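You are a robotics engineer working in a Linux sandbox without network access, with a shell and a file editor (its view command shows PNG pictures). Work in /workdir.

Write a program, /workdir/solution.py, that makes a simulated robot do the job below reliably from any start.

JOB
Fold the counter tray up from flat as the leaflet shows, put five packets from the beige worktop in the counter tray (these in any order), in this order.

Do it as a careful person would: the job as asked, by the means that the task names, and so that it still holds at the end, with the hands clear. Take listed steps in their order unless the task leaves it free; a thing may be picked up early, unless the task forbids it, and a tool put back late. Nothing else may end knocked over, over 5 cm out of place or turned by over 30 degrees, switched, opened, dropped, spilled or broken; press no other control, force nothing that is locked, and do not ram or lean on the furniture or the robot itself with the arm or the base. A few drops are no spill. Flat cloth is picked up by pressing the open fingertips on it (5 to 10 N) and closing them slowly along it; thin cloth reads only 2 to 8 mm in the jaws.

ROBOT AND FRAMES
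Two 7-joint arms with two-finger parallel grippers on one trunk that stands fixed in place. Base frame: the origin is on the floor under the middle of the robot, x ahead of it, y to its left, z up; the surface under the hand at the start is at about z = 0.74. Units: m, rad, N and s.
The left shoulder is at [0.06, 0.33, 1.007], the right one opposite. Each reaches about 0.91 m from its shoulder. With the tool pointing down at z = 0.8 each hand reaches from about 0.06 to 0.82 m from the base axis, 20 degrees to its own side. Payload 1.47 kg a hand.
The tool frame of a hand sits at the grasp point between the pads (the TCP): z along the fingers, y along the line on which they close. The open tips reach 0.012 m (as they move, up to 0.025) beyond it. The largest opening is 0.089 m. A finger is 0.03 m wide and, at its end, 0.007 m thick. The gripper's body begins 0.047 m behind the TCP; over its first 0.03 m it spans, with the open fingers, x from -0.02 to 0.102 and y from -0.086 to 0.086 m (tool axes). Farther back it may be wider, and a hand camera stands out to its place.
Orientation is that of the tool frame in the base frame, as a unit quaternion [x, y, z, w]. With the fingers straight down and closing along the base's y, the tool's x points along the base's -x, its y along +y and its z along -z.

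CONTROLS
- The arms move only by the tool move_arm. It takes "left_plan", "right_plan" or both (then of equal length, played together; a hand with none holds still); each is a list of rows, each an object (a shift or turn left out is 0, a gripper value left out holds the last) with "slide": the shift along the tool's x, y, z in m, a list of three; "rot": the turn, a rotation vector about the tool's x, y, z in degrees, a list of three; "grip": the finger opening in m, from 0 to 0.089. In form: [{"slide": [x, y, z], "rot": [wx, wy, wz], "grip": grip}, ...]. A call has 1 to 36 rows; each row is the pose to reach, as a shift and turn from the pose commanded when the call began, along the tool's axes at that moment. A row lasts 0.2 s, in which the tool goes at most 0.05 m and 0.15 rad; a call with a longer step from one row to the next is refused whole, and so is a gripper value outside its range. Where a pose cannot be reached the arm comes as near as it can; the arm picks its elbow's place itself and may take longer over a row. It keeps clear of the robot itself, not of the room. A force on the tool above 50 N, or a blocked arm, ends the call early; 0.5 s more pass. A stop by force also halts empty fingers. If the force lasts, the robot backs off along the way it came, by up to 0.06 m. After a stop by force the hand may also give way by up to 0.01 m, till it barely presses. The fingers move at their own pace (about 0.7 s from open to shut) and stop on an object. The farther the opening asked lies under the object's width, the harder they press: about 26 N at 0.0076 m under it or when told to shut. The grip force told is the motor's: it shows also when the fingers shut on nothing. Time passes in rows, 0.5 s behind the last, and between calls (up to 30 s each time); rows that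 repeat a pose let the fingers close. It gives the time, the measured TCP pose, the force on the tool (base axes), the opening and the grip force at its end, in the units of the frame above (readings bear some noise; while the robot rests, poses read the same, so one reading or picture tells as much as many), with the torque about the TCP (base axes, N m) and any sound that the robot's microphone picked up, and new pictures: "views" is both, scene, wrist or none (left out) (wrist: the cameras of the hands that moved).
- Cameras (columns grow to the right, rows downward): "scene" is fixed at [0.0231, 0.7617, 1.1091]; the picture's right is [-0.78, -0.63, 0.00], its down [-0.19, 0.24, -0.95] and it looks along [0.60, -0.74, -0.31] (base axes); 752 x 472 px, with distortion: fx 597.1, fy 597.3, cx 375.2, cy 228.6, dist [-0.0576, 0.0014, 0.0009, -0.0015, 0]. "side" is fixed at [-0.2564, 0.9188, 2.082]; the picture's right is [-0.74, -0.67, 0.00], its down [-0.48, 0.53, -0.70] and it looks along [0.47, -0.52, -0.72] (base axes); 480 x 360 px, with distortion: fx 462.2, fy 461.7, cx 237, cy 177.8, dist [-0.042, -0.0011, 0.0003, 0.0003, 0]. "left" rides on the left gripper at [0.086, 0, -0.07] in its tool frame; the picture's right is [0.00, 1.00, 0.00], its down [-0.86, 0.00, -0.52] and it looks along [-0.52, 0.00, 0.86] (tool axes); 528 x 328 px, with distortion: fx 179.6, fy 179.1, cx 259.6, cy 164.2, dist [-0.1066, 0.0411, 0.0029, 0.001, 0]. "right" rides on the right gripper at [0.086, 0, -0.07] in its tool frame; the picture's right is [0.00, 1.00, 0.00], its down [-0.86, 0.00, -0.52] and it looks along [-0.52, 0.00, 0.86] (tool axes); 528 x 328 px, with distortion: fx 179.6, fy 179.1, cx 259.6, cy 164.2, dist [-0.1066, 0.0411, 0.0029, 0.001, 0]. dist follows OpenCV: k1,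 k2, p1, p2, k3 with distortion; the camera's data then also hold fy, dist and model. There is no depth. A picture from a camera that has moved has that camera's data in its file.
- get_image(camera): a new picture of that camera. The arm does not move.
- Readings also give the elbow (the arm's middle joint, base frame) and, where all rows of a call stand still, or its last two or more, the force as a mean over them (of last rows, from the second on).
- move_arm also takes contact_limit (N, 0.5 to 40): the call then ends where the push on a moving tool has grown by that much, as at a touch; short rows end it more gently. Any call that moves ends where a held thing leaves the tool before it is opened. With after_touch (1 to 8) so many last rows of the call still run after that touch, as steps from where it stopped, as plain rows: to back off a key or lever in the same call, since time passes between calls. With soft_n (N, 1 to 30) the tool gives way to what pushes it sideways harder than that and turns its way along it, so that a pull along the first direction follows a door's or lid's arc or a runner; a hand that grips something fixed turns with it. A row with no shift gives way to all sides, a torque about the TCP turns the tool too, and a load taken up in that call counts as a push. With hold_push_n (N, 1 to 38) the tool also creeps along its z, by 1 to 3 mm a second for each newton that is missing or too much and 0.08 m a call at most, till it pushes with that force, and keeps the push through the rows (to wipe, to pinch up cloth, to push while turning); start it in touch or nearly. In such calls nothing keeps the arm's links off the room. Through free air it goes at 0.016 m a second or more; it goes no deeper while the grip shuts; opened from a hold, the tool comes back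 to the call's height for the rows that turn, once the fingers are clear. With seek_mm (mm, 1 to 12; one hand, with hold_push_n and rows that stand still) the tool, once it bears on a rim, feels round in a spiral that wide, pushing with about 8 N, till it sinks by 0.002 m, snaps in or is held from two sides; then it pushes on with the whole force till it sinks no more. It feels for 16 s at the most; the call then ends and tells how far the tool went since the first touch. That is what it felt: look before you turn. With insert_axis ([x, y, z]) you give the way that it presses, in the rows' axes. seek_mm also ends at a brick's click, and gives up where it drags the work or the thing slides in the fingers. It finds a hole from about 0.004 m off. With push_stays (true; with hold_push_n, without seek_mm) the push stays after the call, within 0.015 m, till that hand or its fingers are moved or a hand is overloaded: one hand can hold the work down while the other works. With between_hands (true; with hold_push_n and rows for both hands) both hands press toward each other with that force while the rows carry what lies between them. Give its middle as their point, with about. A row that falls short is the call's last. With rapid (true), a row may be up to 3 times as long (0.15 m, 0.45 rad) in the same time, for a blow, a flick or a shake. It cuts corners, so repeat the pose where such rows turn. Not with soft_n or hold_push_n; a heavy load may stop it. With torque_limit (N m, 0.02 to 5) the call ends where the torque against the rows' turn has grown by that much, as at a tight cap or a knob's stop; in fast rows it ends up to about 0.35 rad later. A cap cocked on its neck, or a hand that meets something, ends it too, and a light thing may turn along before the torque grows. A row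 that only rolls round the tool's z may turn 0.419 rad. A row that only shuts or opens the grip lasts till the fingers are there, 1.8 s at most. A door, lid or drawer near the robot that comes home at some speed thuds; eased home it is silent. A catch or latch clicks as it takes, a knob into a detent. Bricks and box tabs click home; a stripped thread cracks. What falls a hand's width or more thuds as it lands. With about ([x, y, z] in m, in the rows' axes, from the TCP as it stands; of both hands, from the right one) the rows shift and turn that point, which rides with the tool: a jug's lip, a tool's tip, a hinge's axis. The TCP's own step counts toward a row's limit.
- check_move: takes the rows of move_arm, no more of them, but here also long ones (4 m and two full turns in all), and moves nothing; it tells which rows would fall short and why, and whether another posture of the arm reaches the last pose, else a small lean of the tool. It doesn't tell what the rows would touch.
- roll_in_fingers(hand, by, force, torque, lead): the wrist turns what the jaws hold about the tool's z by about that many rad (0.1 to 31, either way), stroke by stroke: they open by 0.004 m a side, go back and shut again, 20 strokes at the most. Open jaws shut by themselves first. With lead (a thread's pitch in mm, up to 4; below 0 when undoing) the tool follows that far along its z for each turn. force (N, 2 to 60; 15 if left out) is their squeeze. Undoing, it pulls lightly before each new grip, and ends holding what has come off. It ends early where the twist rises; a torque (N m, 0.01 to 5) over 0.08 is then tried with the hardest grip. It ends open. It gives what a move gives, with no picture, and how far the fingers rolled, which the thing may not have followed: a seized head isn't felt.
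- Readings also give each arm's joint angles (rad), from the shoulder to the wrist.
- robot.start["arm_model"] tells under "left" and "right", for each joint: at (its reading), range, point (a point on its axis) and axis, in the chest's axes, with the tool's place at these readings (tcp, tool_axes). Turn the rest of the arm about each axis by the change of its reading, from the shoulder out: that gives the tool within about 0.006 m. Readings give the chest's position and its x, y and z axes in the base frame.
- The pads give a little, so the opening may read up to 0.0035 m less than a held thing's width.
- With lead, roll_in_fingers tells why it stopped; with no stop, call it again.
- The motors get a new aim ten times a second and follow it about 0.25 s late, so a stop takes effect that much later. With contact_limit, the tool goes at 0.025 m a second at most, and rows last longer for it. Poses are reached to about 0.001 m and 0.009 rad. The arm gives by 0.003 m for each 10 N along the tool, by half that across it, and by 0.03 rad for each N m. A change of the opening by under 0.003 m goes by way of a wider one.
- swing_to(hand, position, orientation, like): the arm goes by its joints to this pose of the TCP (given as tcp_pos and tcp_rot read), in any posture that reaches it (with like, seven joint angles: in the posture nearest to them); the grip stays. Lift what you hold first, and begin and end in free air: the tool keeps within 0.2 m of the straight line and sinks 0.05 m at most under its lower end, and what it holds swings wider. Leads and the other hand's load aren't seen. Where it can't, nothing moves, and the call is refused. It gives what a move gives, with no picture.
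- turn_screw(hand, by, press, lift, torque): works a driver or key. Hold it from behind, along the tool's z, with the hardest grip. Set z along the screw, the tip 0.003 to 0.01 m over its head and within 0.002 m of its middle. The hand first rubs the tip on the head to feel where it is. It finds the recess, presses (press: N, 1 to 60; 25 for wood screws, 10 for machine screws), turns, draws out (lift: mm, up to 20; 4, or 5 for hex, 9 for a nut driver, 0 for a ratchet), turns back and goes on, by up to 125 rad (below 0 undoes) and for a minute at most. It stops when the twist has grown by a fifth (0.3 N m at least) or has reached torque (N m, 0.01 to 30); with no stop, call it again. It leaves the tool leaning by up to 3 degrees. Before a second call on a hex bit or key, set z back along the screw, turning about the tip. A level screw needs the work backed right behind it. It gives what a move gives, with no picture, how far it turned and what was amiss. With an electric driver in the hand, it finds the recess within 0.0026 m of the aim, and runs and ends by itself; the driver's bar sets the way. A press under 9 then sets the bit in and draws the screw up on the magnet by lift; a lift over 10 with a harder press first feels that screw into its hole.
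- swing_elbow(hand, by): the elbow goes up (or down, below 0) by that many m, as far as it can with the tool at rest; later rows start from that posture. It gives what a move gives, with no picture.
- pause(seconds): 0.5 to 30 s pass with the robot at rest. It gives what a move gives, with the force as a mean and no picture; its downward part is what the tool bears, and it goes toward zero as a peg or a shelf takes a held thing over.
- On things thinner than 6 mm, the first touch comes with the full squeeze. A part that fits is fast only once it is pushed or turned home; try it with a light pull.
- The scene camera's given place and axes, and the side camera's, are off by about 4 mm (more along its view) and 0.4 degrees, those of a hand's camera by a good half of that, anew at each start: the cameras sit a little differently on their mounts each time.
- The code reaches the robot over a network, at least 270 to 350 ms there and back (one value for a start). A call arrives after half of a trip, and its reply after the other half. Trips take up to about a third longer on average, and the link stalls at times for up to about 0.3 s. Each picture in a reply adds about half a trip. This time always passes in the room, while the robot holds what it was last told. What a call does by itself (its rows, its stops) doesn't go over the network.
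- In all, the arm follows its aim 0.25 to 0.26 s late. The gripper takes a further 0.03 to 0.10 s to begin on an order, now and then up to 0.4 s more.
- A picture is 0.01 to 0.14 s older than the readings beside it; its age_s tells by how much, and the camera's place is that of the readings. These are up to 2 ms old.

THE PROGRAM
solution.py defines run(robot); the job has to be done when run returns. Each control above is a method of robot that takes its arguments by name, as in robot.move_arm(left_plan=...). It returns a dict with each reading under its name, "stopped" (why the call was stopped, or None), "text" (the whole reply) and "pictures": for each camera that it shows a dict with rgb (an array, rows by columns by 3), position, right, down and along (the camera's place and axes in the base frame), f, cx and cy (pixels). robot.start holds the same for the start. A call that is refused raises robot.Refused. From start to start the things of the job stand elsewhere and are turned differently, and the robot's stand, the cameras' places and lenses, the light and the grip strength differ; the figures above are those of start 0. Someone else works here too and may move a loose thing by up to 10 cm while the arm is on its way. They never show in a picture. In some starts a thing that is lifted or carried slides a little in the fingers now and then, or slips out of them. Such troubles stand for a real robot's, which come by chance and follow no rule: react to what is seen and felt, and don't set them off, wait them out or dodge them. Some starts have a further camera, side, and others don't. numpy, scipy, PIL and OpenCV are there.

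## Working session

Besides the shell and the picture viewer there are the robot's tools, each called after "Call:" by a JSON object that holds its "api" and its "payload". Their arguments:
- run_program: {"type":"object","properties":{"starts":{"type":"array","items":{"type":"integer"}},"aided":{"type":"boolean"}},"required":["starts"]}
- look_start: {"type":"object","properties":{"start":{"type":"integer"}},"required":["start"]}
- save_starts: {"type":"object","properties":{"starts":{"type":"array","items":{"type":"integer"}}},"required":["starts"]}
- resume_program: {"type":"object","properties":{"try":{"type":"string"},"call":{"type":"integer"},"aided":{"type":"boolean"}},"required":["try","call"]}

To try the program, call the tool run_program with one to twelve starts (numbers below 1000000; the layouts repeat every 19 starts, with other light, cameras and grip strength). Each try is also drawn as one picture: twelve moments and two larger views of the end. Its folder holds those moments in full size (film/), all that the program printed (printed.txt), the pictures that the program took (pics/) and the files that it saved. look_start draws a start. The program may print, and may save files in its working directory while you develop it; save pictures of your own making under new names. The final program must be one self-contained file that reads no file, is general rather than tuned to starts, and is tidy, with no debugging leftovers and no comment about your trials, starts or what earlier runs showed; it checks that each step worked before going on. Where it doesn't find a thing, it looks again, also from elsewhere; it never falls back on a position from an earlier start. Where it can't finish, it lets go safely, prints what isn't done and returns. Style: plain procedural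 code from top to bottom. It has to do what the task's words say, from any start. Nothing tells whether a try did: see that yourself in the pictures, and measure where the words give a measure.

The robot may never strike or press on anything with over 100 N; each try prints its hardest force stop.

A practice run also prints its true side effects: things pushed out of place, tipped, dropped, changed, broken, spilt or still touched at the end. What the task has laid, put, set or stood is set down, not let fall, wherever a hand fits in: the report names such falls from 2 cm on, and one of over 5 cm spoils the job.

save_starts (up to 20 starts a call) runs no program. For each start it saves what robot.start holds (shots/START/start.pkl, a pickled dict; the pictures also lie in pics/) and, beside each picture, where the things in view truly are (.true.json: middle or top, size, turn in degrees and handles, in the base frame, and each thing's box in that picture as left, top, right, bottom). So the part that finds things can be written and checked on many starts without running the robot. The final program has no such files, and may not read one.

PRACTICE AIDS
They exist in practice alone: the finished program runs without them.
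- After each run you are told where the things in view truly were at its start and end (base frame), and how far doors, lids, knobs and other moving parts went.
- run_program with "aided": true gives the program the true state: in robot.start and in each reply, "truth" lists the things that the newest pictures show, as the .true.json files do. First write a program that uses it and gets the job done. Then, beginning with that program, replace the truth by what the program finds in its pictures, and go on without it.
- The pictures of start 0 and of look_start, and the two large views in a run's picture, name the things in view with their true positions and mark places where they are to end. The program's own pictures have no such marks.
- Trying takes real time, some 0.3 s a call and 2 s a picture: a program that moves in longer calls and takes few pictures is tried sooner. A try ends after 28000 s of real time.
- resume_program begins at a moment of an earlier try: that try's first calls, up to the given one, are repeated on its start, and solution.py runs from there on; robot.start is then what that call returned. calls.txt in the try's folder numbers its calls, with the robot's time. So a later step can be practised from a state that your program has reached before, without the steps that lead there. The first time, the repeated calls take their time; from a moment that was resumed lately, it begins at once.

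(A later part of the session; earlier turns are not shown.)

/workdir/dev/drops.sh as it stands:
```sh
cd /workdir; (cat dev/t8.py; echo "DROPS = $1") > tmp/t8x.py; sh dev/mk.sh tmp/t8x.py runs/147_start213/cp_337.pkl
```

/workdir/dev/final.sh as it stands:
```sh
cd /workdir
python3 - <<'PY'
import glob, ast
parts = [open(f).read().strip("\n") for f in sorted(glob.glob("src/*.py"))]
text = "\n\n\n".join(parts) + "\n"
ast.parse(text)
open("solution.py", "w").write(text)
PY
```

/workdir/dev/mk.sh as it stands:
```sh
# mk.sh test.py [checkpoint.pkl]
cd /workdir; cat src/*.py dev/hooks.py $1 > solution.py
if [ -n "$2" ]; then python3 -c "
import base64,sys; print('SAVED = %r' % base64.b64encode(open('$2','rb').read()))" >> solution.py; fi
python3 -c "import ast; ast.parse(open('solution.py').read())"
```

Call:
{"api": "resume_program", "payload": {"try": "136_start213", "call": 414, "aided": true}}

```text
start 213: the program ran to its end; ended at 1170 s after 177 calls; force stops 0; side effects: taster was dropped, not set down; packet was let fall 3 cm into its place; packet was let fall 6 cm into its place; picture: runs/152_start213/film.png
truly, at the start (base frame, m): counter tray middle [0.581, -0.022, 0.741], turned 68.0 degrees; packet middle [0.441, 0.365, 0.76], turned -97.0 degrees; counter tray inside top [0.577, -0.02, 0.743], turned 68.0 degrees; packet middle [0.719, -0.268, 0.76], turned -93.0 degrees; packet middle [0.7, 0.298, 0.76], turned -86.0 degrees; packet middle [0.51, -0.358, 0.76], turned -98.0 degrees; packet middle [0.509, 0.263, 0.76], turned -64.0 degrees; counter tray left front ear middle [0.606, -0.231, 0.741], turned to 0.0 degrees (shut 90.0, open 0.0); counter tray left wall top middle [0.502, -0.216, 0.741], turned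 to 0.0 degrees (shut 90.0, open 0.0); counter tray left inner wall middle [0.491, -0.243, 0.741], turned to 0.0 degrees (shut 90.0, open 0.0); counter tray left outer wall middle [0.513, -0.188, 0.741], turned to 0.0 degrees (shut 90.0, open 0.0); counter tray right back ear middle [0.555, 0.187, 0.741], turned to 0.0 degrees (shut 90.0, open 0.0); counter tray left back ear middle [0.417, -0.154, 0.741], turned to 0.0 degrees (shut 90.0, open 0.0); counter tray back wall middle [0.485, 0.017, 0.741], turned to 0.0 degrees (shut 90.0, open 0.0); counter tray front wall middle [0.676, -0.06, 0.741], turned to 0.0 degrees (shut 90.0, open 0.0); counter tray right outer wall middle [0.648, 0.145, 0.741], turned to 0.0 degrees (shut 90.0, open 0.0)
truly, at the end (base frame, m): counter tray middle [0.526, -0.013, 0.741], turned 75.0 degrees; packet middle [0.575, -0.015, 0.772], turned 164.0 degrees; counter tray inside top [0.522, -0.012, 0.743], turned 75.0 degrees; packet middle [0.512, 0.042, 0.763], turned -15.0 degrees; packet middle [0.481, -0.048, 0.763], turned -12.0 degrees; packet middle [0.539, -0.082, 0.763], turned 81.0 degrees; packet middle [0.577, 0.073, 0.763], turned 165.0 degrees; counter tray right wall top middle [0.566, 0.132, 0.794], turned to 94.1 degrees (shut 90.0, open 0.0); counter tray left wall top middle [0.486, -0.158, 0.794], turned to 91.0 degrees (shut 90.0, open 0.0); counter tray right back ear middle [0.523, 0.144, 0.769], turned to 89.6 degrees (shut 90.0, open 0.0); counter tray left back ear middle [0.443, -0.146, 0.769], turned to 89.6 degrees (shut 90.0, open 0.0); counter tray right inner wall middle [0.565, 0.128, 0.768], turned to 85.1 degrees (shut 90.0, open 0.0); counter tray left inner wall middle [0.487, -0.154, 0.768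], turned to 88.2 degrees (shut 90.0, open 0.0); counter tray right outer wall middle [0.567, 0.135, 0.768], turned to 89.5 degrees (shut 90.0, open 0.0); counter tray left outer wall middle [0.485, -0.161, 0.768], turned to 89.4 degrees (shut 90.0, open 0.0); counter tray right front ear middle [0.608, 0.12, 0.769], turned to 89.6 degrees (shut 90.0, open 0.0)
truly, parts that move: counter tray left front ear turns from 90 (shut) to 0 (open) degrees: 0 at the start, 0 to 89.6 on the way, 89.6 at the end; counter tray left wall top turns from 90 (shut) to 0 (open) degrees: 0 at the start, 0 to 91 on the way, 91 at the end; counter tray left inner wall turns from 90 (shut) to 0 (open) degrees: 0 at the start, 0 to 88.2 on the way, 88.2 at the end; counter tray left outer wall turns from 90 (shut) to 0 (open) degrees: 0 at the start, 0 to 89.4 on the way, 89.4 at the end; counter tray right back ear turns from 90 (shut) to 0 (open) degrees: 0 at the start, 0 to 89.6 on the way, 89.6 at the end; counter tray left back ear turns from 90 (shut) to 0 (open) degrees: 0 at the start, 0 to 89.6 on the way, 89.6 at the end; counter tray back wall turns from 90 (shut) to 0 (open) degrees: 0 at the start, 0 to 86.1 on the way, 86.1 at the end; counter tray front wall turns from 90 (shut) to 0 (open) degrees: 0 at the start, 0 to 86.8 on the way, 86.8 at the end
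TRUE dropped (135, -10, 0) (u119 v-10 z39 yaw-0 tilt69) (u-47 v-33 z23 yaw-90 tilt0)
TRUE before lay (u115 v-14) (u119 v-10 z39 yaw1 tilt69) (u-47 v-33 z23 yaw-89 tilt0)
TRUE after lay (u55 v-10 z23 yaw1 tilt180) (u-47 v-33 z23 yaw-89 tilt0)
TRUE dropped (-137, 10, 0) (u50 v-28 z23 yaw-89 tilt180) (u-45 v-34 z23 yaw-86 tilt0) (u-63 v30 z23 yaw7 tilt150)
TRUE dropped (10, 66, 90) (u10 v50 z37 yaw89 tilt62) (u50 v-28 z23 yaw-89 tilt180) (u-45 v-34 z23 yaw-86 tilt0) (u-63 v30 z23 yaw7 tilt150)
TRUE before lay (u27 v55) (u10 v50 z37 yaw89 tilt62) (u50 v-28 z23 yaw-89 tilt180) (u-45 v-34 z23 yaw-86 tilt0) (u-63 v30 z23 yaw7 tilt150)
TRUE after lay (u11 v48 z32 yaw90 tilt41) (u50 v-28 z23 yaw-89 tilt180) (u-45 v-34 z23 yaw-86 tilt0) (u-63 v30 z23 yaw7 tilt150)
done
TRUE end (u11 v48 z32 yaw90 tilt41) (u50 v-28 z23 yaw-89 tilt180) (u-45 v-34 z23 yaw-86 tilt0) (u-63 v30 z23 yaw7 tilt150) (u96 v27 z23 yaw-89 tilt0)
```

```bash
cd /workdir; tail -5 runs/136_start213/calls.txt | cut -c1-200; sh dev/drops.sh "[]"; grep -n "^DROPS" solution.py; cat dev/hooks.py | head -60
```

```text
480 978.1 s get_image
481 982.5 s move_arm
482 982.9 s get_image
483 983.4 s get_image
484 987.3 s move_arm
1595:DROPS = []

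# ======================================================== dev hooks
import sys, pickle, base64, time as _time
np.set_printoptions(precision=1, suppress=True, linewidth=250)
_LOG = open('log.txt', 'w')
D = dict(calls=0, truth={}, packets=[], verbose=True, scene=False, seen=set())
def log(*a): print(*a, file=_LOG, flush=True)
def _wrap(a): return (a + np.pi / 2) % np.pi - np.pi / 2
def _note(r):
    tr = r.get('truth')
    if not tr: return
    if isinstance(tr, dict): tr = tr.get('things', tr)
    D['prev_packets'] = D.get('now_packets', []); D['now_packets'] = [t for t in tr if t['name'] == 'packet']; D['last_packets'] = D['now_packets'] + D['prev_packets']
    for t in tr:
        if t['name'] == 'packet': D['packets'] = [p for p in D['packets'] if np.hypot(p['centre'][0] - t['centre'][0], p['centre'][1] - t['centre'][1]) > 0.03] + [t]
        else: D['truth'][t['name']] = t
def _pl(t): return np.array([t['centre'][0], t['centre'][1], _wrap(np.radians(t['yaw'] - 90))])
def _err(a, b): return np.r_[(a[:2] - b[:2]) * 1000, np.degrees(_wrap(a[2] - b[2]))]
def true_folds():
    T = D['truth']
    if 'counter tray' not in T: return {}
    c, u, v = axes(_pl(T['counter tray'])); f = {}
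    for n, t in T.items():
        if 'now' not in t: continue
        d = np.array(t['pivot']) - c; e, s = int(np.sign(d @ u)), int(np.sign(d @ v))
        k = ('ear', s, e) if 'ear' in n else ('outer', e) if 'outer' in n else ('inner', e) if 'inner' in n else ('top', e) if 'top' in n else ('wall', s)
        f[k] = t['now']
    return f
def angles():
    f = true_folds()
    if not f: return ''
    g = lambda *k: '%.0f' % f[k] if k in f else '?'
    return 'W %s %s | ' % (g('wall', 1), g('wall', -1)) + ' | '.join('%s E %s %s F %s %s %s' % (n, g('ear', 1, e), g('ear', -1, e), g('outer', e), g('top', e), g('inner', e)) for n, e in (('L', 1), ('R', -1))) + (' tilt %s' % D['truth']['counter tray']['tilt'] if D['truth']['counter tray']['tilt'] else '')
def tray_err():
    return str(_err(state['tray'], _pl(D['truth']['counter tray']))) if 'counter tray' in D['truth'] and 'tray' in state else ''
class Spy:
    def __init__(s, robot): s._r = robot; s.start = robot.start; s.Refused = robot.Refused; _note(robot.start)
    def __getattr__(s, n):
        f = getattr(s._r, n)
        def g(**kw):
            r = f(**kw); D['calls'] += 1; _note(r)
            if r.get('heard'): log('      heard', r['heard'])
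            if r.get('stopped'): log('      STOP', D['calls'], r['stopped'][:130])
            if n != 'check_move' and 'out of reach' in r.get('text', ''): log('      REACH', [l for l in r['text'].split('\n') if 'out of reach' in l][0][:220])
            return r
        return g
_move = move
def move(ways, step=0.04, **options):
    fr = sys._getframe(1); who = '%s:%d' % (fr.f_code.co_name, fr.f_lineno - fr.f_code.co_firstlineno)
    try: return _move(ways, step, **options)
    finally:
        if D['verbose'] and fr.f_code.co_name not in ('travel', 'feel_down'):
            if D['scene']: state['robot'].get_image(camera='scene')
            c, u, v = axes(state['tray']) if 'tray' in state else (0, np.eye(3)[1], np.eye(3)[0]); B = np.array([u, v, UP])
            log('   %d %s' % (D['calls'], who), ' | '.join('%s e%s f%s g%.1f/%.0f' % (h[0], B @ (measured(h)[0] - ways[h][-1][0]) * 1000 if h in ways else '', np.round(B @ force_on(h)).astype(int), measured(h)[2] * 1000, state['reply'][h + '_gripper_force']) for h in HANDS if h in ways or np.linalg.norm(force_on(h)) > 3).replace('  ', ' ').replace('[ ', '['), angles() if D['scene'] else '')
def _logged(name, after):
    f = globals()[name]
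    def g(*a, **k):
        r = f(*a, **k); after(r, *a, **k); return r
    globals()[name] = g
```

Call:
{"api": "resume_program", "payload": {"try": "136_start213", "call": 484, "aided": true}}

```text
start 213: the program ran to its end; ended at 1079 s after 56 calls; force stops 0; side effects: taster was dropped, not set down; packet was let fall 10 cm into its place; picture: runs/153_start213/film.png
truly, at the start (base frame, m): counter tray middle [0.581, -0.022, 0.741], turned 68.0 degrees; packet middle [0.441, 0.365, 0.76], turned -97.0 degrees; counter tray inside top [0.577, -0.02, 0.743], turned 68.0 degrees; packet middle [0.719, -0.268, 0.76], turned -93.0 degrees; packet middle [0.7, 0.298, 0.76], turned -86.0 degrees; packet middle [0.51, -0.358, 0.76], turned -98.0 degrees; packet middle [0.509, 0.263, 0.76], turned -64.0 degrees; counter tray left front ear middle [0.606, -0.231, 0.741], turned to 0.0 degrees (shut 90.0, open 0.0); counter tray left wall top middle [0.502, -0.216, 0.741], turned to 0.0 degrees (shut 90.0, open 0.0); counter tray left inner wall middle [0.491, -0.243, 0.741], turned to 0.0 degrees (shut 90.0, open 0.0); counter tray left outer wall middle [0.513, -0.188, 0.741], turned to 0.0 degrees (shut 90.0, open 0.0); counter tray right back ear middle [0.555, 0.187, 0.741], turned to 0.0 degrees (shut 90.0, open 0.0); counter tray left back ear middle [0.417, -0.154, 0.741], turned to 0.0 degrees (shut 90.0, open 0.0); counter tray back wall middle [0.485, 0.017, 0.741], turned to 0.0 degrees (shut 90.0, open 0.0); counter tray front wall middle [0.676, -0.06, 0.741], turned to 0.0 degrees (shut 90.0, open 0.0); counter tray right outer wall middle [0.648, 0.145, 0.741], turned to 0.0 degrees (shut 90.0, open 0.0)
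truly, at the end (base frame, m): counter tray middle [0.526, -0.013, 0.741], turned 75.0 degrees; packet middle [0.514, 0.057, 0.763], turned -104.0 degrees; counter tray inside top [0.522, -0.012, 0.743], turned 75.0 degrees; packet middle [0.529, -0.006, 0.763], turned 179.0 degrees; packet middle [0.479, -0.047, 0.763], turned -17.0 degrees; packet middle [0.524, -0.113, 0.763], turned -15.0 degrees; packet middle [0.58, 0.072, 0.763], turned -105.0 degrees; counter tray left wall top middle [0.486, -0.158, 0.794], turned to 91.0 degrees (shut 90.0, open 0.0); counter tray right wall top middle [0.566, 0.132, 0.794], turned to 94.1 degrees (shut 90.0, open 0.0); counter tray left back ear middle [0.443, -0.146, 0.769], turned to 89.6 degrees (shut 90.0, open 0.0); counter tray right back ear middle [0.523, 0.144, 0.769], turned to 89.6 degrees (shut 90.0, open 0.0); counter tray left inner wall middle [0.487, -0.154, 0.768], turned to 88.2 degrees (shut 90.0, open 0.0); counter tray right inner wall middle [0.565, 0.128, 0.768], turned to 85.1 degrees (shut 90.0, open 0.0); counter tray left outer wall middle [0.485, -0.161, 0.768], turned to 89.4 degrees (shut 90.0, open 0.0); counter tray right outer wall middle [0.567, 0.135, 0.768], turned to 89.5 degrees (shut 90.0, open 0.0); counter tray left front ear middle [0.528, -0.169, 0.769], turned to 89.6 degrees (shut 90.0, open 0.0)
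truly, parts that move: counter tray left front ear turns from 90 (shut) to 0 (open) degrees: 0 at the start, 0 to 89.6 on the way, 89.6 at the end; counter tray left wall top turns from 90 (shut) to 0 (open) degrees: 0 at the start, 0 to 91 on the way, 91 at the end; counter tray left inner wall turns from 90 (shut) to 0 (open) degrees: 0 at the start, 0 to 88.2 on the way, 88.2 at the end; counter tray left outer wall turns from 90 (shut) to 0 (open) degrees: 0 at the start, 0 to 89.4 on the way, 89.4 at the end; counter tray right back ear turns from 90 (shut) to 0 (open) degrees: 0 at the start, 0 to 89.6 on the way, 89.6 at the end; counter tray left back ear turns from 90 (shut) to 0 (open) degrees: 0 at the start, 0 to 89.6 on the way, 89.6 at the end; counter tray back wall turns from 90 (shut) to 0 (open) degrees: 0 at the start, 0 to 86.1 on the way, 86.1 at the end; counter tray front wall turns from 90 (shut) to 0 (open) degrees: 0 at the start, 0 to 86.8 on the way, 86.8 at the end
done
TRUE end (u65 v-30 z23 yaw2 tilt0) (u8 v1 z23 yaw-75 tilt0) (u-45 v-37 z23 yaw89 tilt0) (u-97 v24 z23 yaw-89 tilt0) (u96 v30 z23 yaw1 tilt0)
```

```bash
cd /workdir; cat runs/153_start213/log.txt | cut -c1-230; sed -n '405,440p;480,545p' runs/153_start213/calls.txt | tr '\n' ';' | cut -c1-3000
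```

```text
  located 343 [525 -12 -16] err [-1.5  1.5 -0.5] share 1.00 sd [0.7 0.5 0.2] wall-1=87 wall1=85 || W 87 86 | L E ? ? F 90 94 85 | R E ? 90 F 89 91 88
  inside 3 [0 0 9] [1 2 0] [ 2  2 14]
  stock 3 [515 356  27] [443 363  -8]
  slots 0.024 [-28  64   0] [28 96  0]
  slots 0.024 [-28  64   0] [28 96  0]
   364 lower:2 l e[1.1 -1.8 1.1] f[0 1 1] g62.4/0 
   365 pick:7 l e[1. -1.9 1.4] f[-1 -1 0] g38.5/13 
  confirmed err [-1.2  1.3 -0.6] share 0.98 sd [0.2 0.1 0.1]
      STOP 370 stopped in row 16 (left hand): the force on the tool changed by as much as was asked; the commanded pose now lies on the row's lin
   370 set_down:5 l e[0.5 0.6 6. ] f[0 0 -1] g38.5/13 
   371 set_down:11 l e[0.1 -1.2 0.3] f[0 0 0] g47.6/0 
   372 set_down:13 l e[-0.2 -1.9 -2.3] f[1 -1 0] g47.6/0 
   378 lower:2 l e[-0.9 -0.2 1. ] f[0 0 0] g61.8/0 
   379 pick:7 l e[-1.1 -0.4 0.8] f[0 0 0] g38.4/13 
  confirmed err [-0.9 -0.4 -0.5] share 1.00 sd [0.4 0.2 0.2]
      STOP 384 stopped in row 16 (left hand): the force on the tool changed by as much as was asked; the commanded pose now lies on the row's lin
   384 set_down:5 l e[0.1 2. 5.3] f[0 -1 0] g38.4/12 
   385 set_down:11 l e[-1.6 0.  0.1] f[0 0 1] g47.8/0 
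   386 set_down:13 l e[0.2 -2. -1.6] f[-1 1 0] g47.8/0 
  located 389 [525 -12 -16] err [-1.1  0.7 -0.5] share 1.00 sd [0.7 0.4 0.2] wall-1=86 wall1=86 || W 87 86 | L E 90 90 F 90 94 85 | R E 90 90 F 89 91 88
  inside 5 [-1 -1  0] [0 2 2] [-1 -2  1] [ 0  3 -2] [ 5 -3  0]
== fill_tray W 87 86 | L E 90 90 F 90 94 85 | R E 90 90 F 89 91 88 call 392 t=1078
TRUE end 393 (u65 v-30 z23 yaw2 tilt0) (u8 v1 z23 yaw-75 tilt0) (u-45 v-37 z23 yaw89 tilt0) (u-97 v24 z23 yaw-89 tilt0) (u96 v30 z23 yaw1 tilt0)
405 834.0 s move_arm;406 835.9 s move_arm;407 839.6 s move_arm;408 840.7 s move_arm;409 843.1 s move_arm;410 843.6 s get_image;411 845.8 s move_arm;412 849.8 s move_arm;413 852.0 s move_arm;414 856.4 s move_arm;415 857.7 s move_arm;416 858.7 s move_arm;417 859.7 s move_arm;418 860.8 s move_arm;419 861.9 s move_arm;420 865.5 s move_arm;421 865.8 s get_image;422 866.4 s get_image;423 870.8 s move_arm;424 871.2 s get_image;425 871.7 s get_image;426 877.4 s move_arm;427 877.8 s get_image;428 878.3 s get_image;429 882.2 s move_arm;430 882.5 s get_image;431 883.0 s get_image;432 886.8 s move_arm;433 887.1 s get_image;434 887.7 s get_image;435 891.5 s move_arm;436 891.8 s get_image;437 892.4 s get_image;438 895.6 s move_arm;439 898.1 s move_arm;440 898.4 s get_image;480 976.4 s get_image;481 980.8 s move_arm;482 981.2 s get_image;483 981.7 s get_image;484 985.6 s move_arm;485 986.9 s pause;486 987.2 s get_image;487 989.9 s move_arm;488 990.9 s move_arm;489 991.3 s get_image;490 991.8 s get_image;491 996.2 s move_arm;492 996.5 s get_image;493 997.0 s get_image;494 1002.8 s move_arm;495 1003.1 s get_image;496 1003.6 s get_image;497 1007.4 s move_arm;498 1007.8 s get_image;499 1008.4 s get_image;500 1012.2 s move_arm;501 1012.5 s get_image;502 1013.1 s get_image;503 1017.0 s move_arm;504 1017.3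 s get_image;505 1017.8 s get_image;506 1021.0 s move_arm;507 1022.2 s move_arm;508 1024.8 s move_arm;509 1025.2 s get_image;510 1026.4 s move_arm;511 1029.6 s move_arm;512 1031.6 s move_arm;513 1034.8 s move_arm;514 1035.2 s get_image;515 1035.7 s get_image;516 1037.0 s move_arm;517 1041.3 s move_arm;518 1043.0 s move_arm;519 1044.9 s move_arm;520 1045.9 s move_arm;521 1049.1 s move_arm;522 1050.2 s move_arm;523 1050.5 s get_image;524 1051.8 s move_arm;525 1055.0 s move_arm;526 1056.7 s move_arm;527 1059.9 s move_arm;528 1060.2 s get_image;529 1060.8 s get_image;530 1062.2 s move_arm;531 1066.4 s move_arm;532 1067.7 s move_arm;533 1069.5 s move_arm;534 1072.0 s move_arm;535 1072.4 s get_image;536 1072.9 s get_image;537 1077.5 s move_arm;538 1077.8 s get_image;539 1078.3 s get_image;540 1078.9 s get_image;
```

View /workdir/runs/153_start213/film.png

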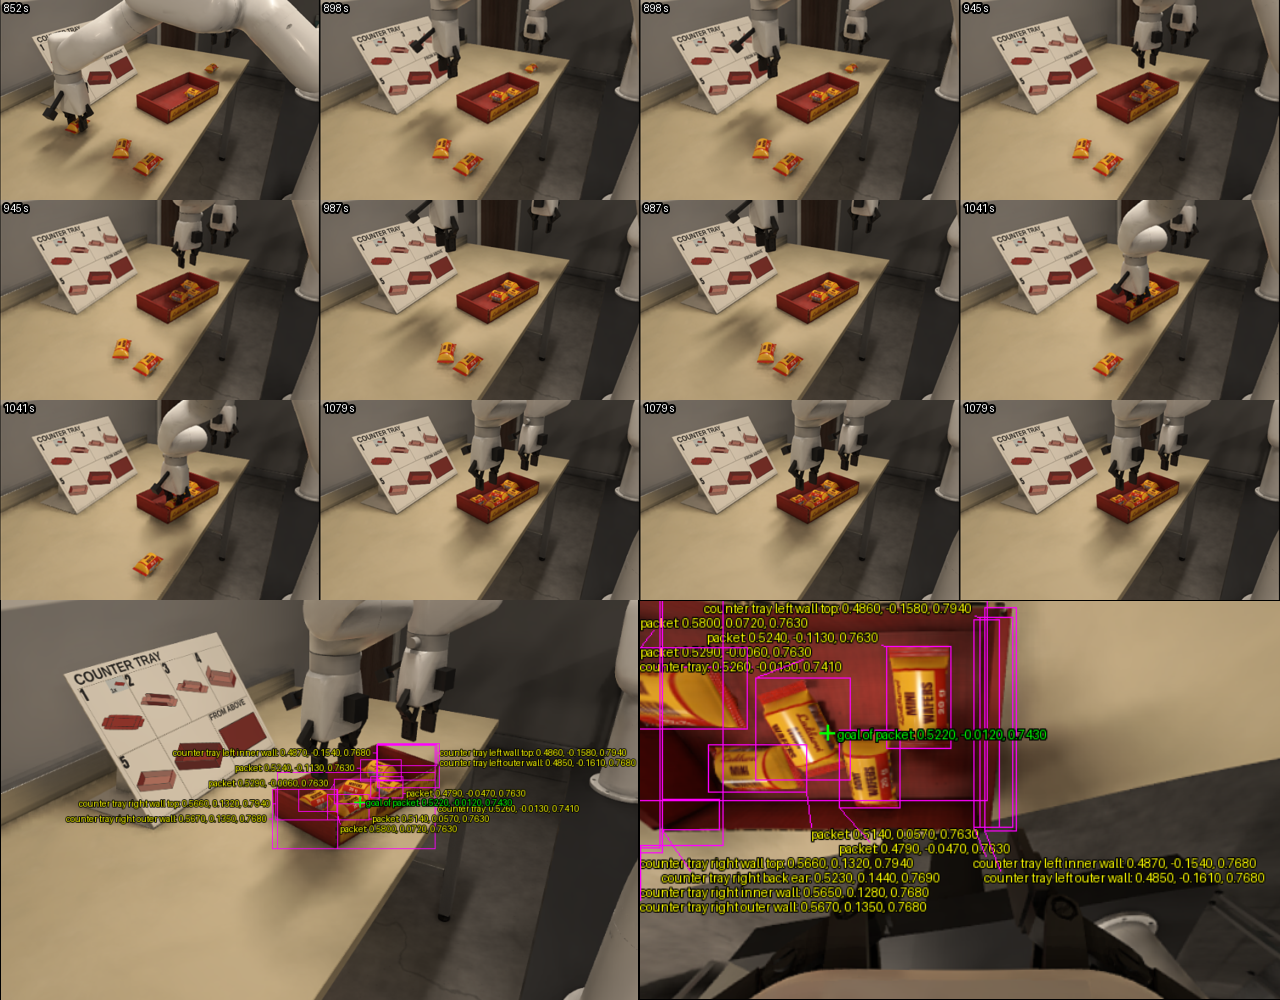

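```bash
cd /workdir; cat runs/136_start213/printed.txt; wc -l runs/136_start213/calls.txt; ls runs/136_start213/film; sed -n '395,484p' runs/136_start213/calls.txt | tr '\n' ';' | sed 's/move_arm/M/g; s/get_image/I/g'; for r in runs/13[56]_start2*; do echo $r $(tail -1 $r/calls.txt); done
```

```text
The tray is folded and locked, and five packets lie in it.
484 runs/136_start213/calls.txt
00_0s.png
01_36s.png
02_62s.png
03_96s.png
04_144s.png
05_233s.png
06_294s.png
07_437s.png
08_605s.png
09_789s.png
10_877s.png
11_987s.png
395 813.7 s I;396 815.8 s M;397 816.8 s M;398 820.8 s M;399 822.0 s M;400 825.9 s M;401 826.2 s I;402 826.7 s I;403 828.1 s M;404 832.5 s M;405 834.0 s M;406 835.9 s M;407 839.6 s M;408 840.7 s M;409 843.1 s M;410 843.6 s I;411 845.8 s M;412 849.8 s M;413 852.0 s M;414 856.2 s M;415 857.4 s M;416 858.4 s M;417 859.5 s M;418 860.6 s M;419 861.6 s M;420 865.2 s M;421 865.6 s I;422 866.2 s I;423 870.5 s M;424 870.9 s I;425 871.5 s I;426 877.2 s M;427 877.5 s I;428 878.1 s I;429 881.9 s M;430 882.2 s I;431 882.7 s I;432 886.5 s M;433 886.9 s I;434 887.4 s I;435 891.2 s M;436 891.5 s I;437 892.1 s I;438 895.3 s M;439 897.8 s M;440 898.1 s I;441 899.4 s M;442 900.4 s M;443 903.6 s M;444 905.4 s M;445 909.2 s M;446 909.6 s I;447 910.1 s I;448 911.4 s M;449 915.8 s M;450 917.1 s M;451 918.9 s M;452 922.5 s M;453 925.0 s M;454 925.4 s I;455 926.6 s M;456 929.9 s M;457 932.0 s M;458 937.1 s M;459 937.4 s I;460 937.9 s I;461 939.3 s M;462 943.5 s M;463 944.7 s M;464 946.6 s M;465 947.6 s M;466 951.9 s M;467 952.3 s I;468 953.6 s M;469 956.9 s M;470 959.2 s M;471 963.7 s M;472 964.0 s I;473 964.6 s I;474 965.9 s M;475 970.2 s M;476 971.6 s M;477 973.5 s M;478 977.2 s M;479 977.5 s I;480 978.1 s I;481 982.5 s M;482 982.9 s I;483 983.4 s I;484 987.3 s M;runs/135_start200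 350 750.2 s move_arm
runs/135_start201 393 804.7 s move_arm
runs/135_start202 409 867.5 s move_arm
runs/135_start203 393 826.6 s move_arm
runs/135_start204 457 946.5 s move_arm
runs/135_start205 385 824.8 s move_arm
runs/135_start206 475 969.0 s move_arm
runs/135_start207 392 805.9 s move_arm
runs/135_start208 517 1011.2 s move_arm
runs/135_start209 373 791.3 s move_arm
runs/136_start210 448 932.1 s move_arm
runs/136_start211 383 778.1 s move_arm
runs/136_start212 417 871.4 s move_arm
runs/136_start213 484 987.3 s move_arm
runs/136_start214 396 807.9 s move_arm
runs/136_start215 438 867.9 s move_arm
runs/136_start216 377 756.3 s move_arm
runs/136_start217 364 775.6 s move_arm
runs/136_start218 368 793.1 s move_arm
```

View /workdir/runs/136_start213/film.png

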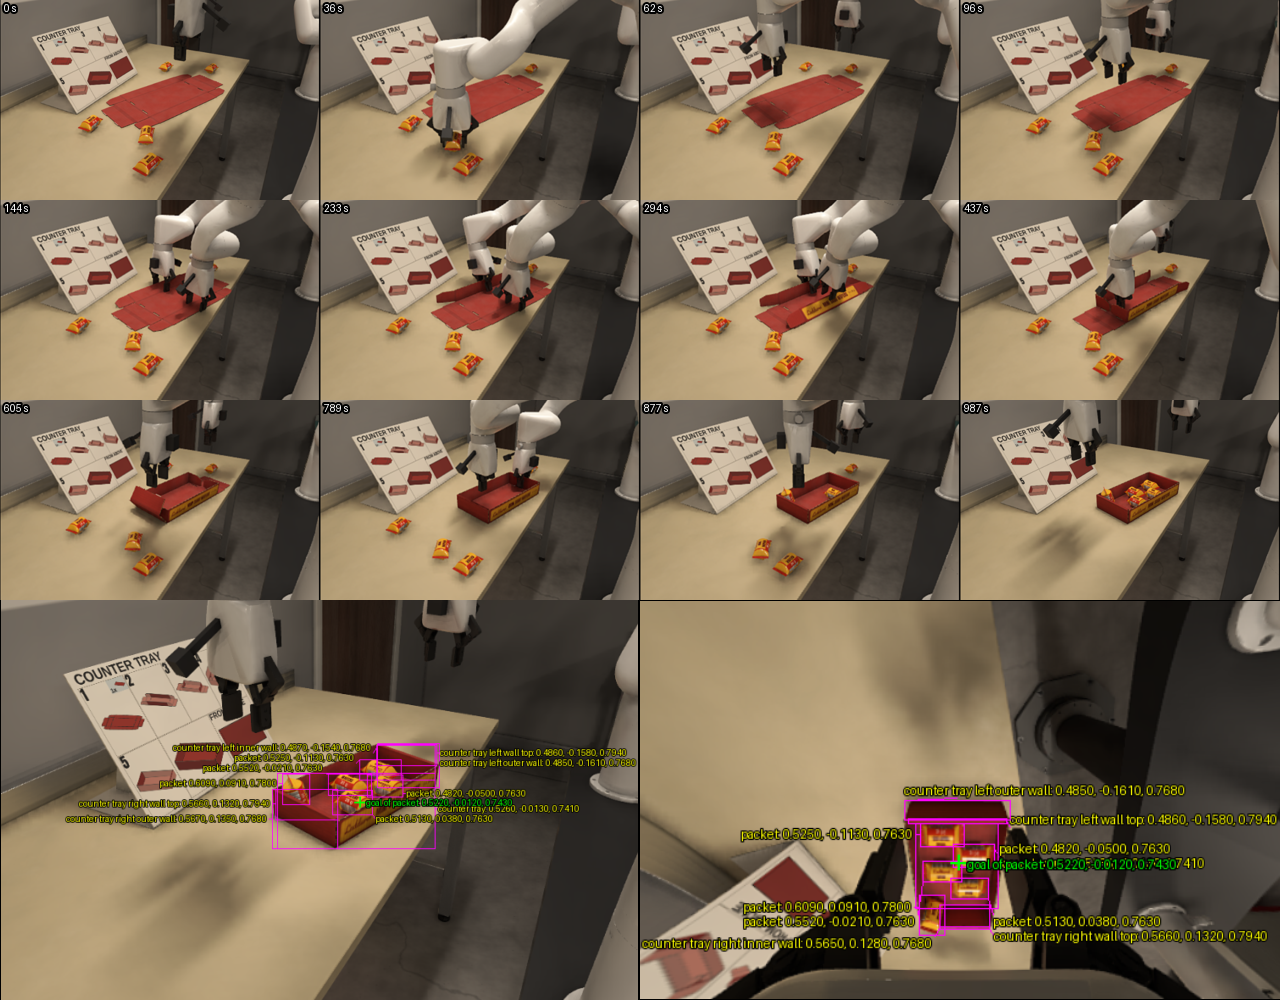

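```bash
cd /workdir; cp -r src src_bak14; sh dev/final.sh; cp solution.py dev/clean_154.py; wc -l solution.py; python3 - <<'PY'
import ast, re, collections
src=open('solution.py').read(); t=ast.parse(src)
loads=collections.Counter(n.id for n in ast.walk(t) if isinstance(n,ast.Name) and isinstance(n.ctx,ast.Load))
for n in t.body:
    names=[]
    if isinstance(n,(ast.FunctionDef,ast.ClassDef)): names=[n.name]
    elif isinstance(n,ast.Assign): names=[x.id for tg in n.targets for x in ast.walk(tg) if isinstance(x,ast.Name)]
    for nm in names:
        if not loads[nm] and nm!='run': print('unused',nm)
for f in [n for n in ast.walk(t) if isinstance(n,ast.FunctionDef)]:
    st={n.id for n in ast.walk(f) if isinstance(n,ast.Name) and isinstance(n.ctx,ast.Store)}|{a.arg for a in f.args.args}
    ld={n.id for n in ast.walk(f) if isinstance(n,ast.Name) and isinstance(n.ctx,ast.Load)}
    if st-ld-{'_'}: print(f.name, st-ld-{'_'})
print(re.findall(r'truth|open\(|pickle|debug|TODO',src))
PY
grep -n "print(" solution.py
```

```text
1410 solution.py
[]
1406:            print(f"Stopped: {failure}. Not done: {'; '.join(left[0] for left in steps[i:])}.")
1410:    print("The tray is folded and locked, and five packets lie in it.")
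```

Call:
{"api": "run_program", "payload": {"starts": [300,301,302,303,304,305,306,307,308,309]}}

```text
start 300: the program ran to its end; ended at 844 s after 425 calls; force stops 0; side effects: none; picture: runs/154_start300/film.png
truly, at the start (base frame, m): counter tray middle [0.566, -0.051, 0.741], turned -108.0 degrees; packet middle [0.517, 0.245, 0.76], turned -67.0 degrees; counter tray inside top [0.569, -0.052, 0.743], turned -108.0 degrees; packet middle [0.675, -0.35, 0.76], turned -97.0 degrees; packet middle [0.739, 0.286, 0.76], turned -84.0 degrees; packet middle [0.607, 0.275, 0.76], turned -97.0 degrees; packet middle [0.576, -0.496, 0.76], turned -110.0 degrees; counter tray right wall top middle [0.501, -0.25, 0.741], turned to 0.0 degrees (shut 90.0, open 0.0); counter tray right inner wall middle [0.492, -0.278, 0.741], turned to 0.0 degrees (shut 90.0, open 0.0); counter tray right outer wall middle [0.51, -0.222, 0.741], turned to 0.0 degrees (shut 90.0, open 0.0); counter tray right back ear middle [0.606, -0.257, 0.741], turned to 0.0 degrees (shut 90.0, open 0.0); counter tray right front ear middle [0.412, -0.195, 0.741], turned to 0.0 degrees (shut 90.0, open 0.0); counter tray back wall middle [0.664, -0.082, 0.741], turned to 0.0 degrees (shut 90.0, open 0.0); counter tray left front ear middle [0.525, 0.156, 0.741], turned to 0.0 degrees (shut 90.0, open 0.0); counter tray front wall middle [0.467, -0.019, 0.741], turned to 0.0 degrees (shut 90.0, open 0.0); counter tray left outer wall middle [0.621, 0.121, 0.741], turned to 0.0 degrees (shut 90.0, open 0.0)
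truly, at the end (base frame, m): counter tray middle [0.557, -0.025, 0.741], turned -96.0 degrees; packet middle [0.537, 0.024, 0.763], turned 168.0 degrees; counter tray inside top [0.561, -0.025, 0.743], turned -96.0 degrees; packet middle [0.595, 0.068, 0.763], turned 173.0 degrees; packet middle [0.581, -0.027, 0.763], turned -179.0 degrees; packet middle [0.522, -0.07, 0.763], turned -6.0 degrees; packet middle [0.572, -0.123, 0.763], turned -6.0 degrees; counter tray left wall top middle [0.573, 0.124, 0.794], turned to 94.7 degrees (shut 90.0, open 0.0); counter tray right wall top middle [0.541, -0.174, 0.794], turned to 92.8 degrees (shut 90.0, open 0.0); counter tray left outer wall middle [0.574, 0.128, 0.768], turned to 89.5 degrees (shut 90.0, open 0.0); counter tray right outer wall middle [0.541, -0.178, 0.768], turned to 89.5 degrees (shut 90.0, open 0.0); counter tray left inner wall middle [0.573, 0.12, 0.768], turned to 84.5 degrees (shut 90.0, open 0.0); counter tray left front ear middle [0.53, 0.129, 0.769], turned to 89.6 degrees (shut 90.0, open 0.0); counter tray left back ear middle [0.616, 0.12, 0.768], turned to 89.6 degrees (shut 90.0, open 0.0); counter tray right inner wall middle [0.541, -0.171, 0.768], turned to 86.5 degrees (shut 90.0, open 0.0); counter tray right front ear middle [0.498, -0.17, 0.769], turned to 89.6 degrees (shut 90.0, open 0.0)
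truly, parts that move: counter tray right wall top turns from 90 (shut) to 0 (open) degrees: 0 at the start, 0 to 98.8 on the way, 92.8 at the end; counter tray right inner wall turns from 90 (shut) to 0 (open) degrees: 0 at the start, 0 to 107.9 on the way, 86.5 at the end; counter tray right outer wall turns from 90 (shut) to 0 (open) degrees: 0 at the start, -0.1 to 90.5 on the way, 89.5 at the end; counter tray right back ear turns from 90 (shut) to 0 (open) degrees: 0 at the start, -27.8 to 157.1 on the way, 89.6 at the end; counter tray right front ear turns from 90 (shut) to 0 (open) degrees: 0 at the start, -19.3 to 151.4 on the way, 89.6 at the end; counter tray back wall turns from 90 (shut) to 0 (open) degrees: 0 at the start, 0 to 148.1 on the way, 87.5 at the end; counter tray left front ear turns from 90 (shut) to 0 (open) degrees: 0 at the start, -19.3 to 149.6 on the way, 89.6 at the end; counter tray front wall turns from 90 (shut) to 0 (open) degrees: 0 at the start, 0 to 144.6 on the way, 86.9 at the end
The tray is folded and locked, and five packets lie in it.

start 301: the program ran to its end; ended at 1007 s after 492 calls; force stops 0; side effects: none; picture: runs/154_start301/film.png
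truly, at the start (base frame, m): counter tray middle [0.571, -0.002, 0.741], turned -111.0 degrees; packet middle [0.373, 0.333, 0.76], turned -87.0 degrees; counter tray inside top [0.575, -0.004, 0.743], turned -111.0 degrees; packet middle [0.476, -0.366, 0.76], turned -110.0 degrees; packet middle [0.449, 0.326, 0.76], turned -101.0 degrees; packet middle [0.549, 0.314, 0.76], turned -85.0 degrees; packet middle [0.631, -0.332, 0.76], turned -69.0 degrees; counter tray left front ear middle [0.541, 0.206, 0.741], turned to 0.0 degrees (shut 90.0, open 0.0); counter tray front wall middle [0.474, 0.034, 0.741], turned to 0.0 degrees (shut 90.0, open 0.0); counter tray left outer wall middle [0.635, 0.166, 0.741], turned to 0.0 degrees (shut 90.0, open 0.0); counter tray left wall top middle [0.645, 0.194, 0.741], turned to 0.0 degrees (shut 90.0, open 0.0); counter tray left inner wall middle [0.656, 0.221, 0.741], turned to 0.0 degrees (shut 90.0, open 0.0); counter tray right front ear middle [0.41, -0.139, 0.741], turned to 0.0 degrees (shut 90.0, open 0.0); counter tray right outer wall middle [0.507, -0.171, 0.741], turned to 0.0 degrees (shut 90.0, open 0.0); counter tray right wall top middle [0.496, -0.199, 0.741], turned to 0.0 degrees (shut 90.0, open 0.0); counter tray right inner wall middle [0.486, -0.226, 0.741], turned to 0.0 degrees (shut 90.0, open 0.0)
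truly, at the end (base frame, m): counter tray middle [0.492, 0.019, 0.741], turned -110.0 degrees; packet middle [0.552, 0.097, 0.763], turned 160.0 degrees; counter tray inside top [0.495, 0.018, 0.743], turned -110.0 degrees; packet middle [0.483, 0.07, 0.763], turned 160.0 degrees; packet middle [0.518, 0.011, 0.763], turned 170.0 degrees; packet middle [0.449, -0.02, 0.763], turned -19.0 degrees; packet middle [0.485, -0.086, 0.763], turned -20.0 degrees; counter tray left wall top middle [0.542, 0.16, 0.794], turned to 94.2 degrees (shut 90.0, open 0.0); counter tray right wall top middle [0.441, -0.123, 0.794], turned to 93.1 degrees (shut 90.0, open 0.0); counter tray left outer wall middle [0.543, 0.164, 0.768], turned to 89.5 degrees (shut 90.0, open 0.0); counter tray right outer wall middle [0.44, -0.126, 0.768], turned to 89.5 degrees (shut 90.0, open 0.0); counter tray left inner wall middle [0.541, 0.157, 0.768], turned to 85.0 degrees (shut 90.0, open 0.0); counter tray right inner wall middle [0.443, -0.119, 0.768], turned to 86.1 degrees (shut 90.0, open 0.0); counter tray right back ear middle [0.481, -0.137, 0.767], turned to 89.6 degrees (shut 90.0, open 0.0); counter tray left back ear middle [0.582, 0.146, 0.767], turned to 89.6 degrees (shut 90.0, open 0.0); counter tray left front ear middle [0.502, 0.175, 0.767], turned to 89.6 degrees (shut 90.0, open 0.0)
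truly, parts that move: counter tray left front ear turns from 90 (shut) to 0 (open) degrees: 0 at the start, -20.7 to 147.7 on the way, 89.6 at the end; counter tray front wall turns from 90 (shut) to 0 (open) degrees: 0 at the start, 0 to 145.1 on the way, 88.9 at the end; counter tray left outer wall turns from 90 (shut) to 0 (open) degrees: 0 at the start, -0.1 to 92.8 on the way, 89.5 at the end; counter tray left wall top turns from 90 (shut) to 0 (open) degrees: 0 at the start, 0 to 97.9 on the way, 94.2 at the end; counter tray left inner wall turns from 90 (shut) to 0 (open) degrees: 0 at the start, 0 to 110.3 on the way, 85 at the end; counter tray right front ear turns from 90 (shut) to 0 (open) degrees: 0 at the start, -20.7 to 148.5 on the way, 89.6 at the end; counter tray right outer wall turns from 90 (shut) to 0 (open) degrees: 0 at the start, 0 to 90.5 on the way, 89.5 at the end; counter tray right wall top turns from 90 (shut) to 0 (open) degrees: 0 at the start, 0 to 99.2 on the way, 93.1 at the end
The tray is folded and locked, and five packets lie in it.

start 302: the program ran to its end; ended at 860 s after 420 calls; force stops 0; side effects: none; picture: runs/154_start302/film.png
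truly, at the start (base frame, m): counter tray middle [0.522, -0.101, 0.741], turned -83.0 degrees; packet middle [0.662, 0.278, 0.76], turned -122.0 degrees; counter tray inside top [0.526, -0.101, 0.743], turned -83.0 degrees; packet middle [0.495, -0.452, 0.76], turned -83.0 degrees; packet middle [0.689, -0.425, 0.76], turned -98.0 degrees; packet middle [0.424, 0.224, 0.76], turned -64.0 degrees; packet middle [0.507, 0.244, 0.76], turned -77.0 degrees; counter tray left inner wall middle [0.494, 0.136, 0.741], turned to 0.0 degrees (shut 90.0, open 0.0); counter tray left wall top middle [0.498, 0.107, 0.741], turned to 0.0 degrees (shut 90.0, open 0.0); counter tray left back ear middle [0.602, 0.094, 0.741], turned to 0.0 degrees (shut 90.0, open 0.0); counter tray left outer wall middle [0.501, 0.078, 0.741], turned to 0.0 degrees (shut 90.0, open 0.0); counter tray front wall middle [0.42, -0.113, 0.741], turned to 0.0 degrees (shut 90.0, open 0.0); counter tray left front ear middle [0.4, 0.07, 0.741], turned to 0.0 degrees (shut 90.0, open 0.0); counter tray right front ear middle [0.443, -0.296, 0.741], turned to 0.0 degrees (shut 90.0, open 0.0); counter tray right outer wall middle [0.544, -0.28, 0.741], turned to 0.0 degrees (shut 90.0, open 0.0); counter tray right wall top middle [0.547, -0.31, 0.741], turned to 0.0 degrees (shut 90.0, open 0.0)
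truly, at the end (base frame, m): counter tray middle [0.464, -0.077, 0.741], turned -76.0 degrees; packet middle [0.468, 0.022, 0.763], turned -166.0 degrees; counter tray inside top [0.468, -0.076, 0.743], turned -76.0 degrees; packet middle [0.492, -0.069, 0.763], turned -166.0 degrees; packet middle [0.449, -0.13, 0.763], turned 13.0 degrees; packet middle [0.425, -0.038, 0.763], turned -166.0 degrees; packet middle [0.513, -0.163, 0.763], turned 14.0 degrees; counter tray left wall top middle [0.428, 0.069, 0.794], turned to 90.7 degrees (shut 90.0, open 0.0); counter tray right wall top middle [0.501, -0.222, 0.794], turned to 94.6 degrees (shut 90.0, open 0.0); counter tray left outer wall middle [0.427, 0.072, 0.768], turned to 89.5 degrees (shut 90.0, open 0.0); counter tray right outer wall middle [0.501, -0.226, 0.768], turned to 89.5 degrees (shut 90.0, open 0.0); counter tray left inner wall middle [0.429, 0.065, 0.768], turned to 88.5 degrees (shut 90.0, open 0.0); counter tray right inner wall middle [0.5, -0.219, 0.768], turned to 84.6 degrees (shut 90.0, open 0.0); counter tray right front ear middle [0.458, -0.233, 0.769], turned to 89.6 degrees (shut 90.0, open 0.0); counter tray left front ear middle [0.385, 0.058, 0.769], turned to 89.6 degrees (shut 90.0, open 0.0); counter tray left back ear middle [0.468, 0.079, 0.766], turned to 89.7 degrees (shut 90.0, open 0.0)
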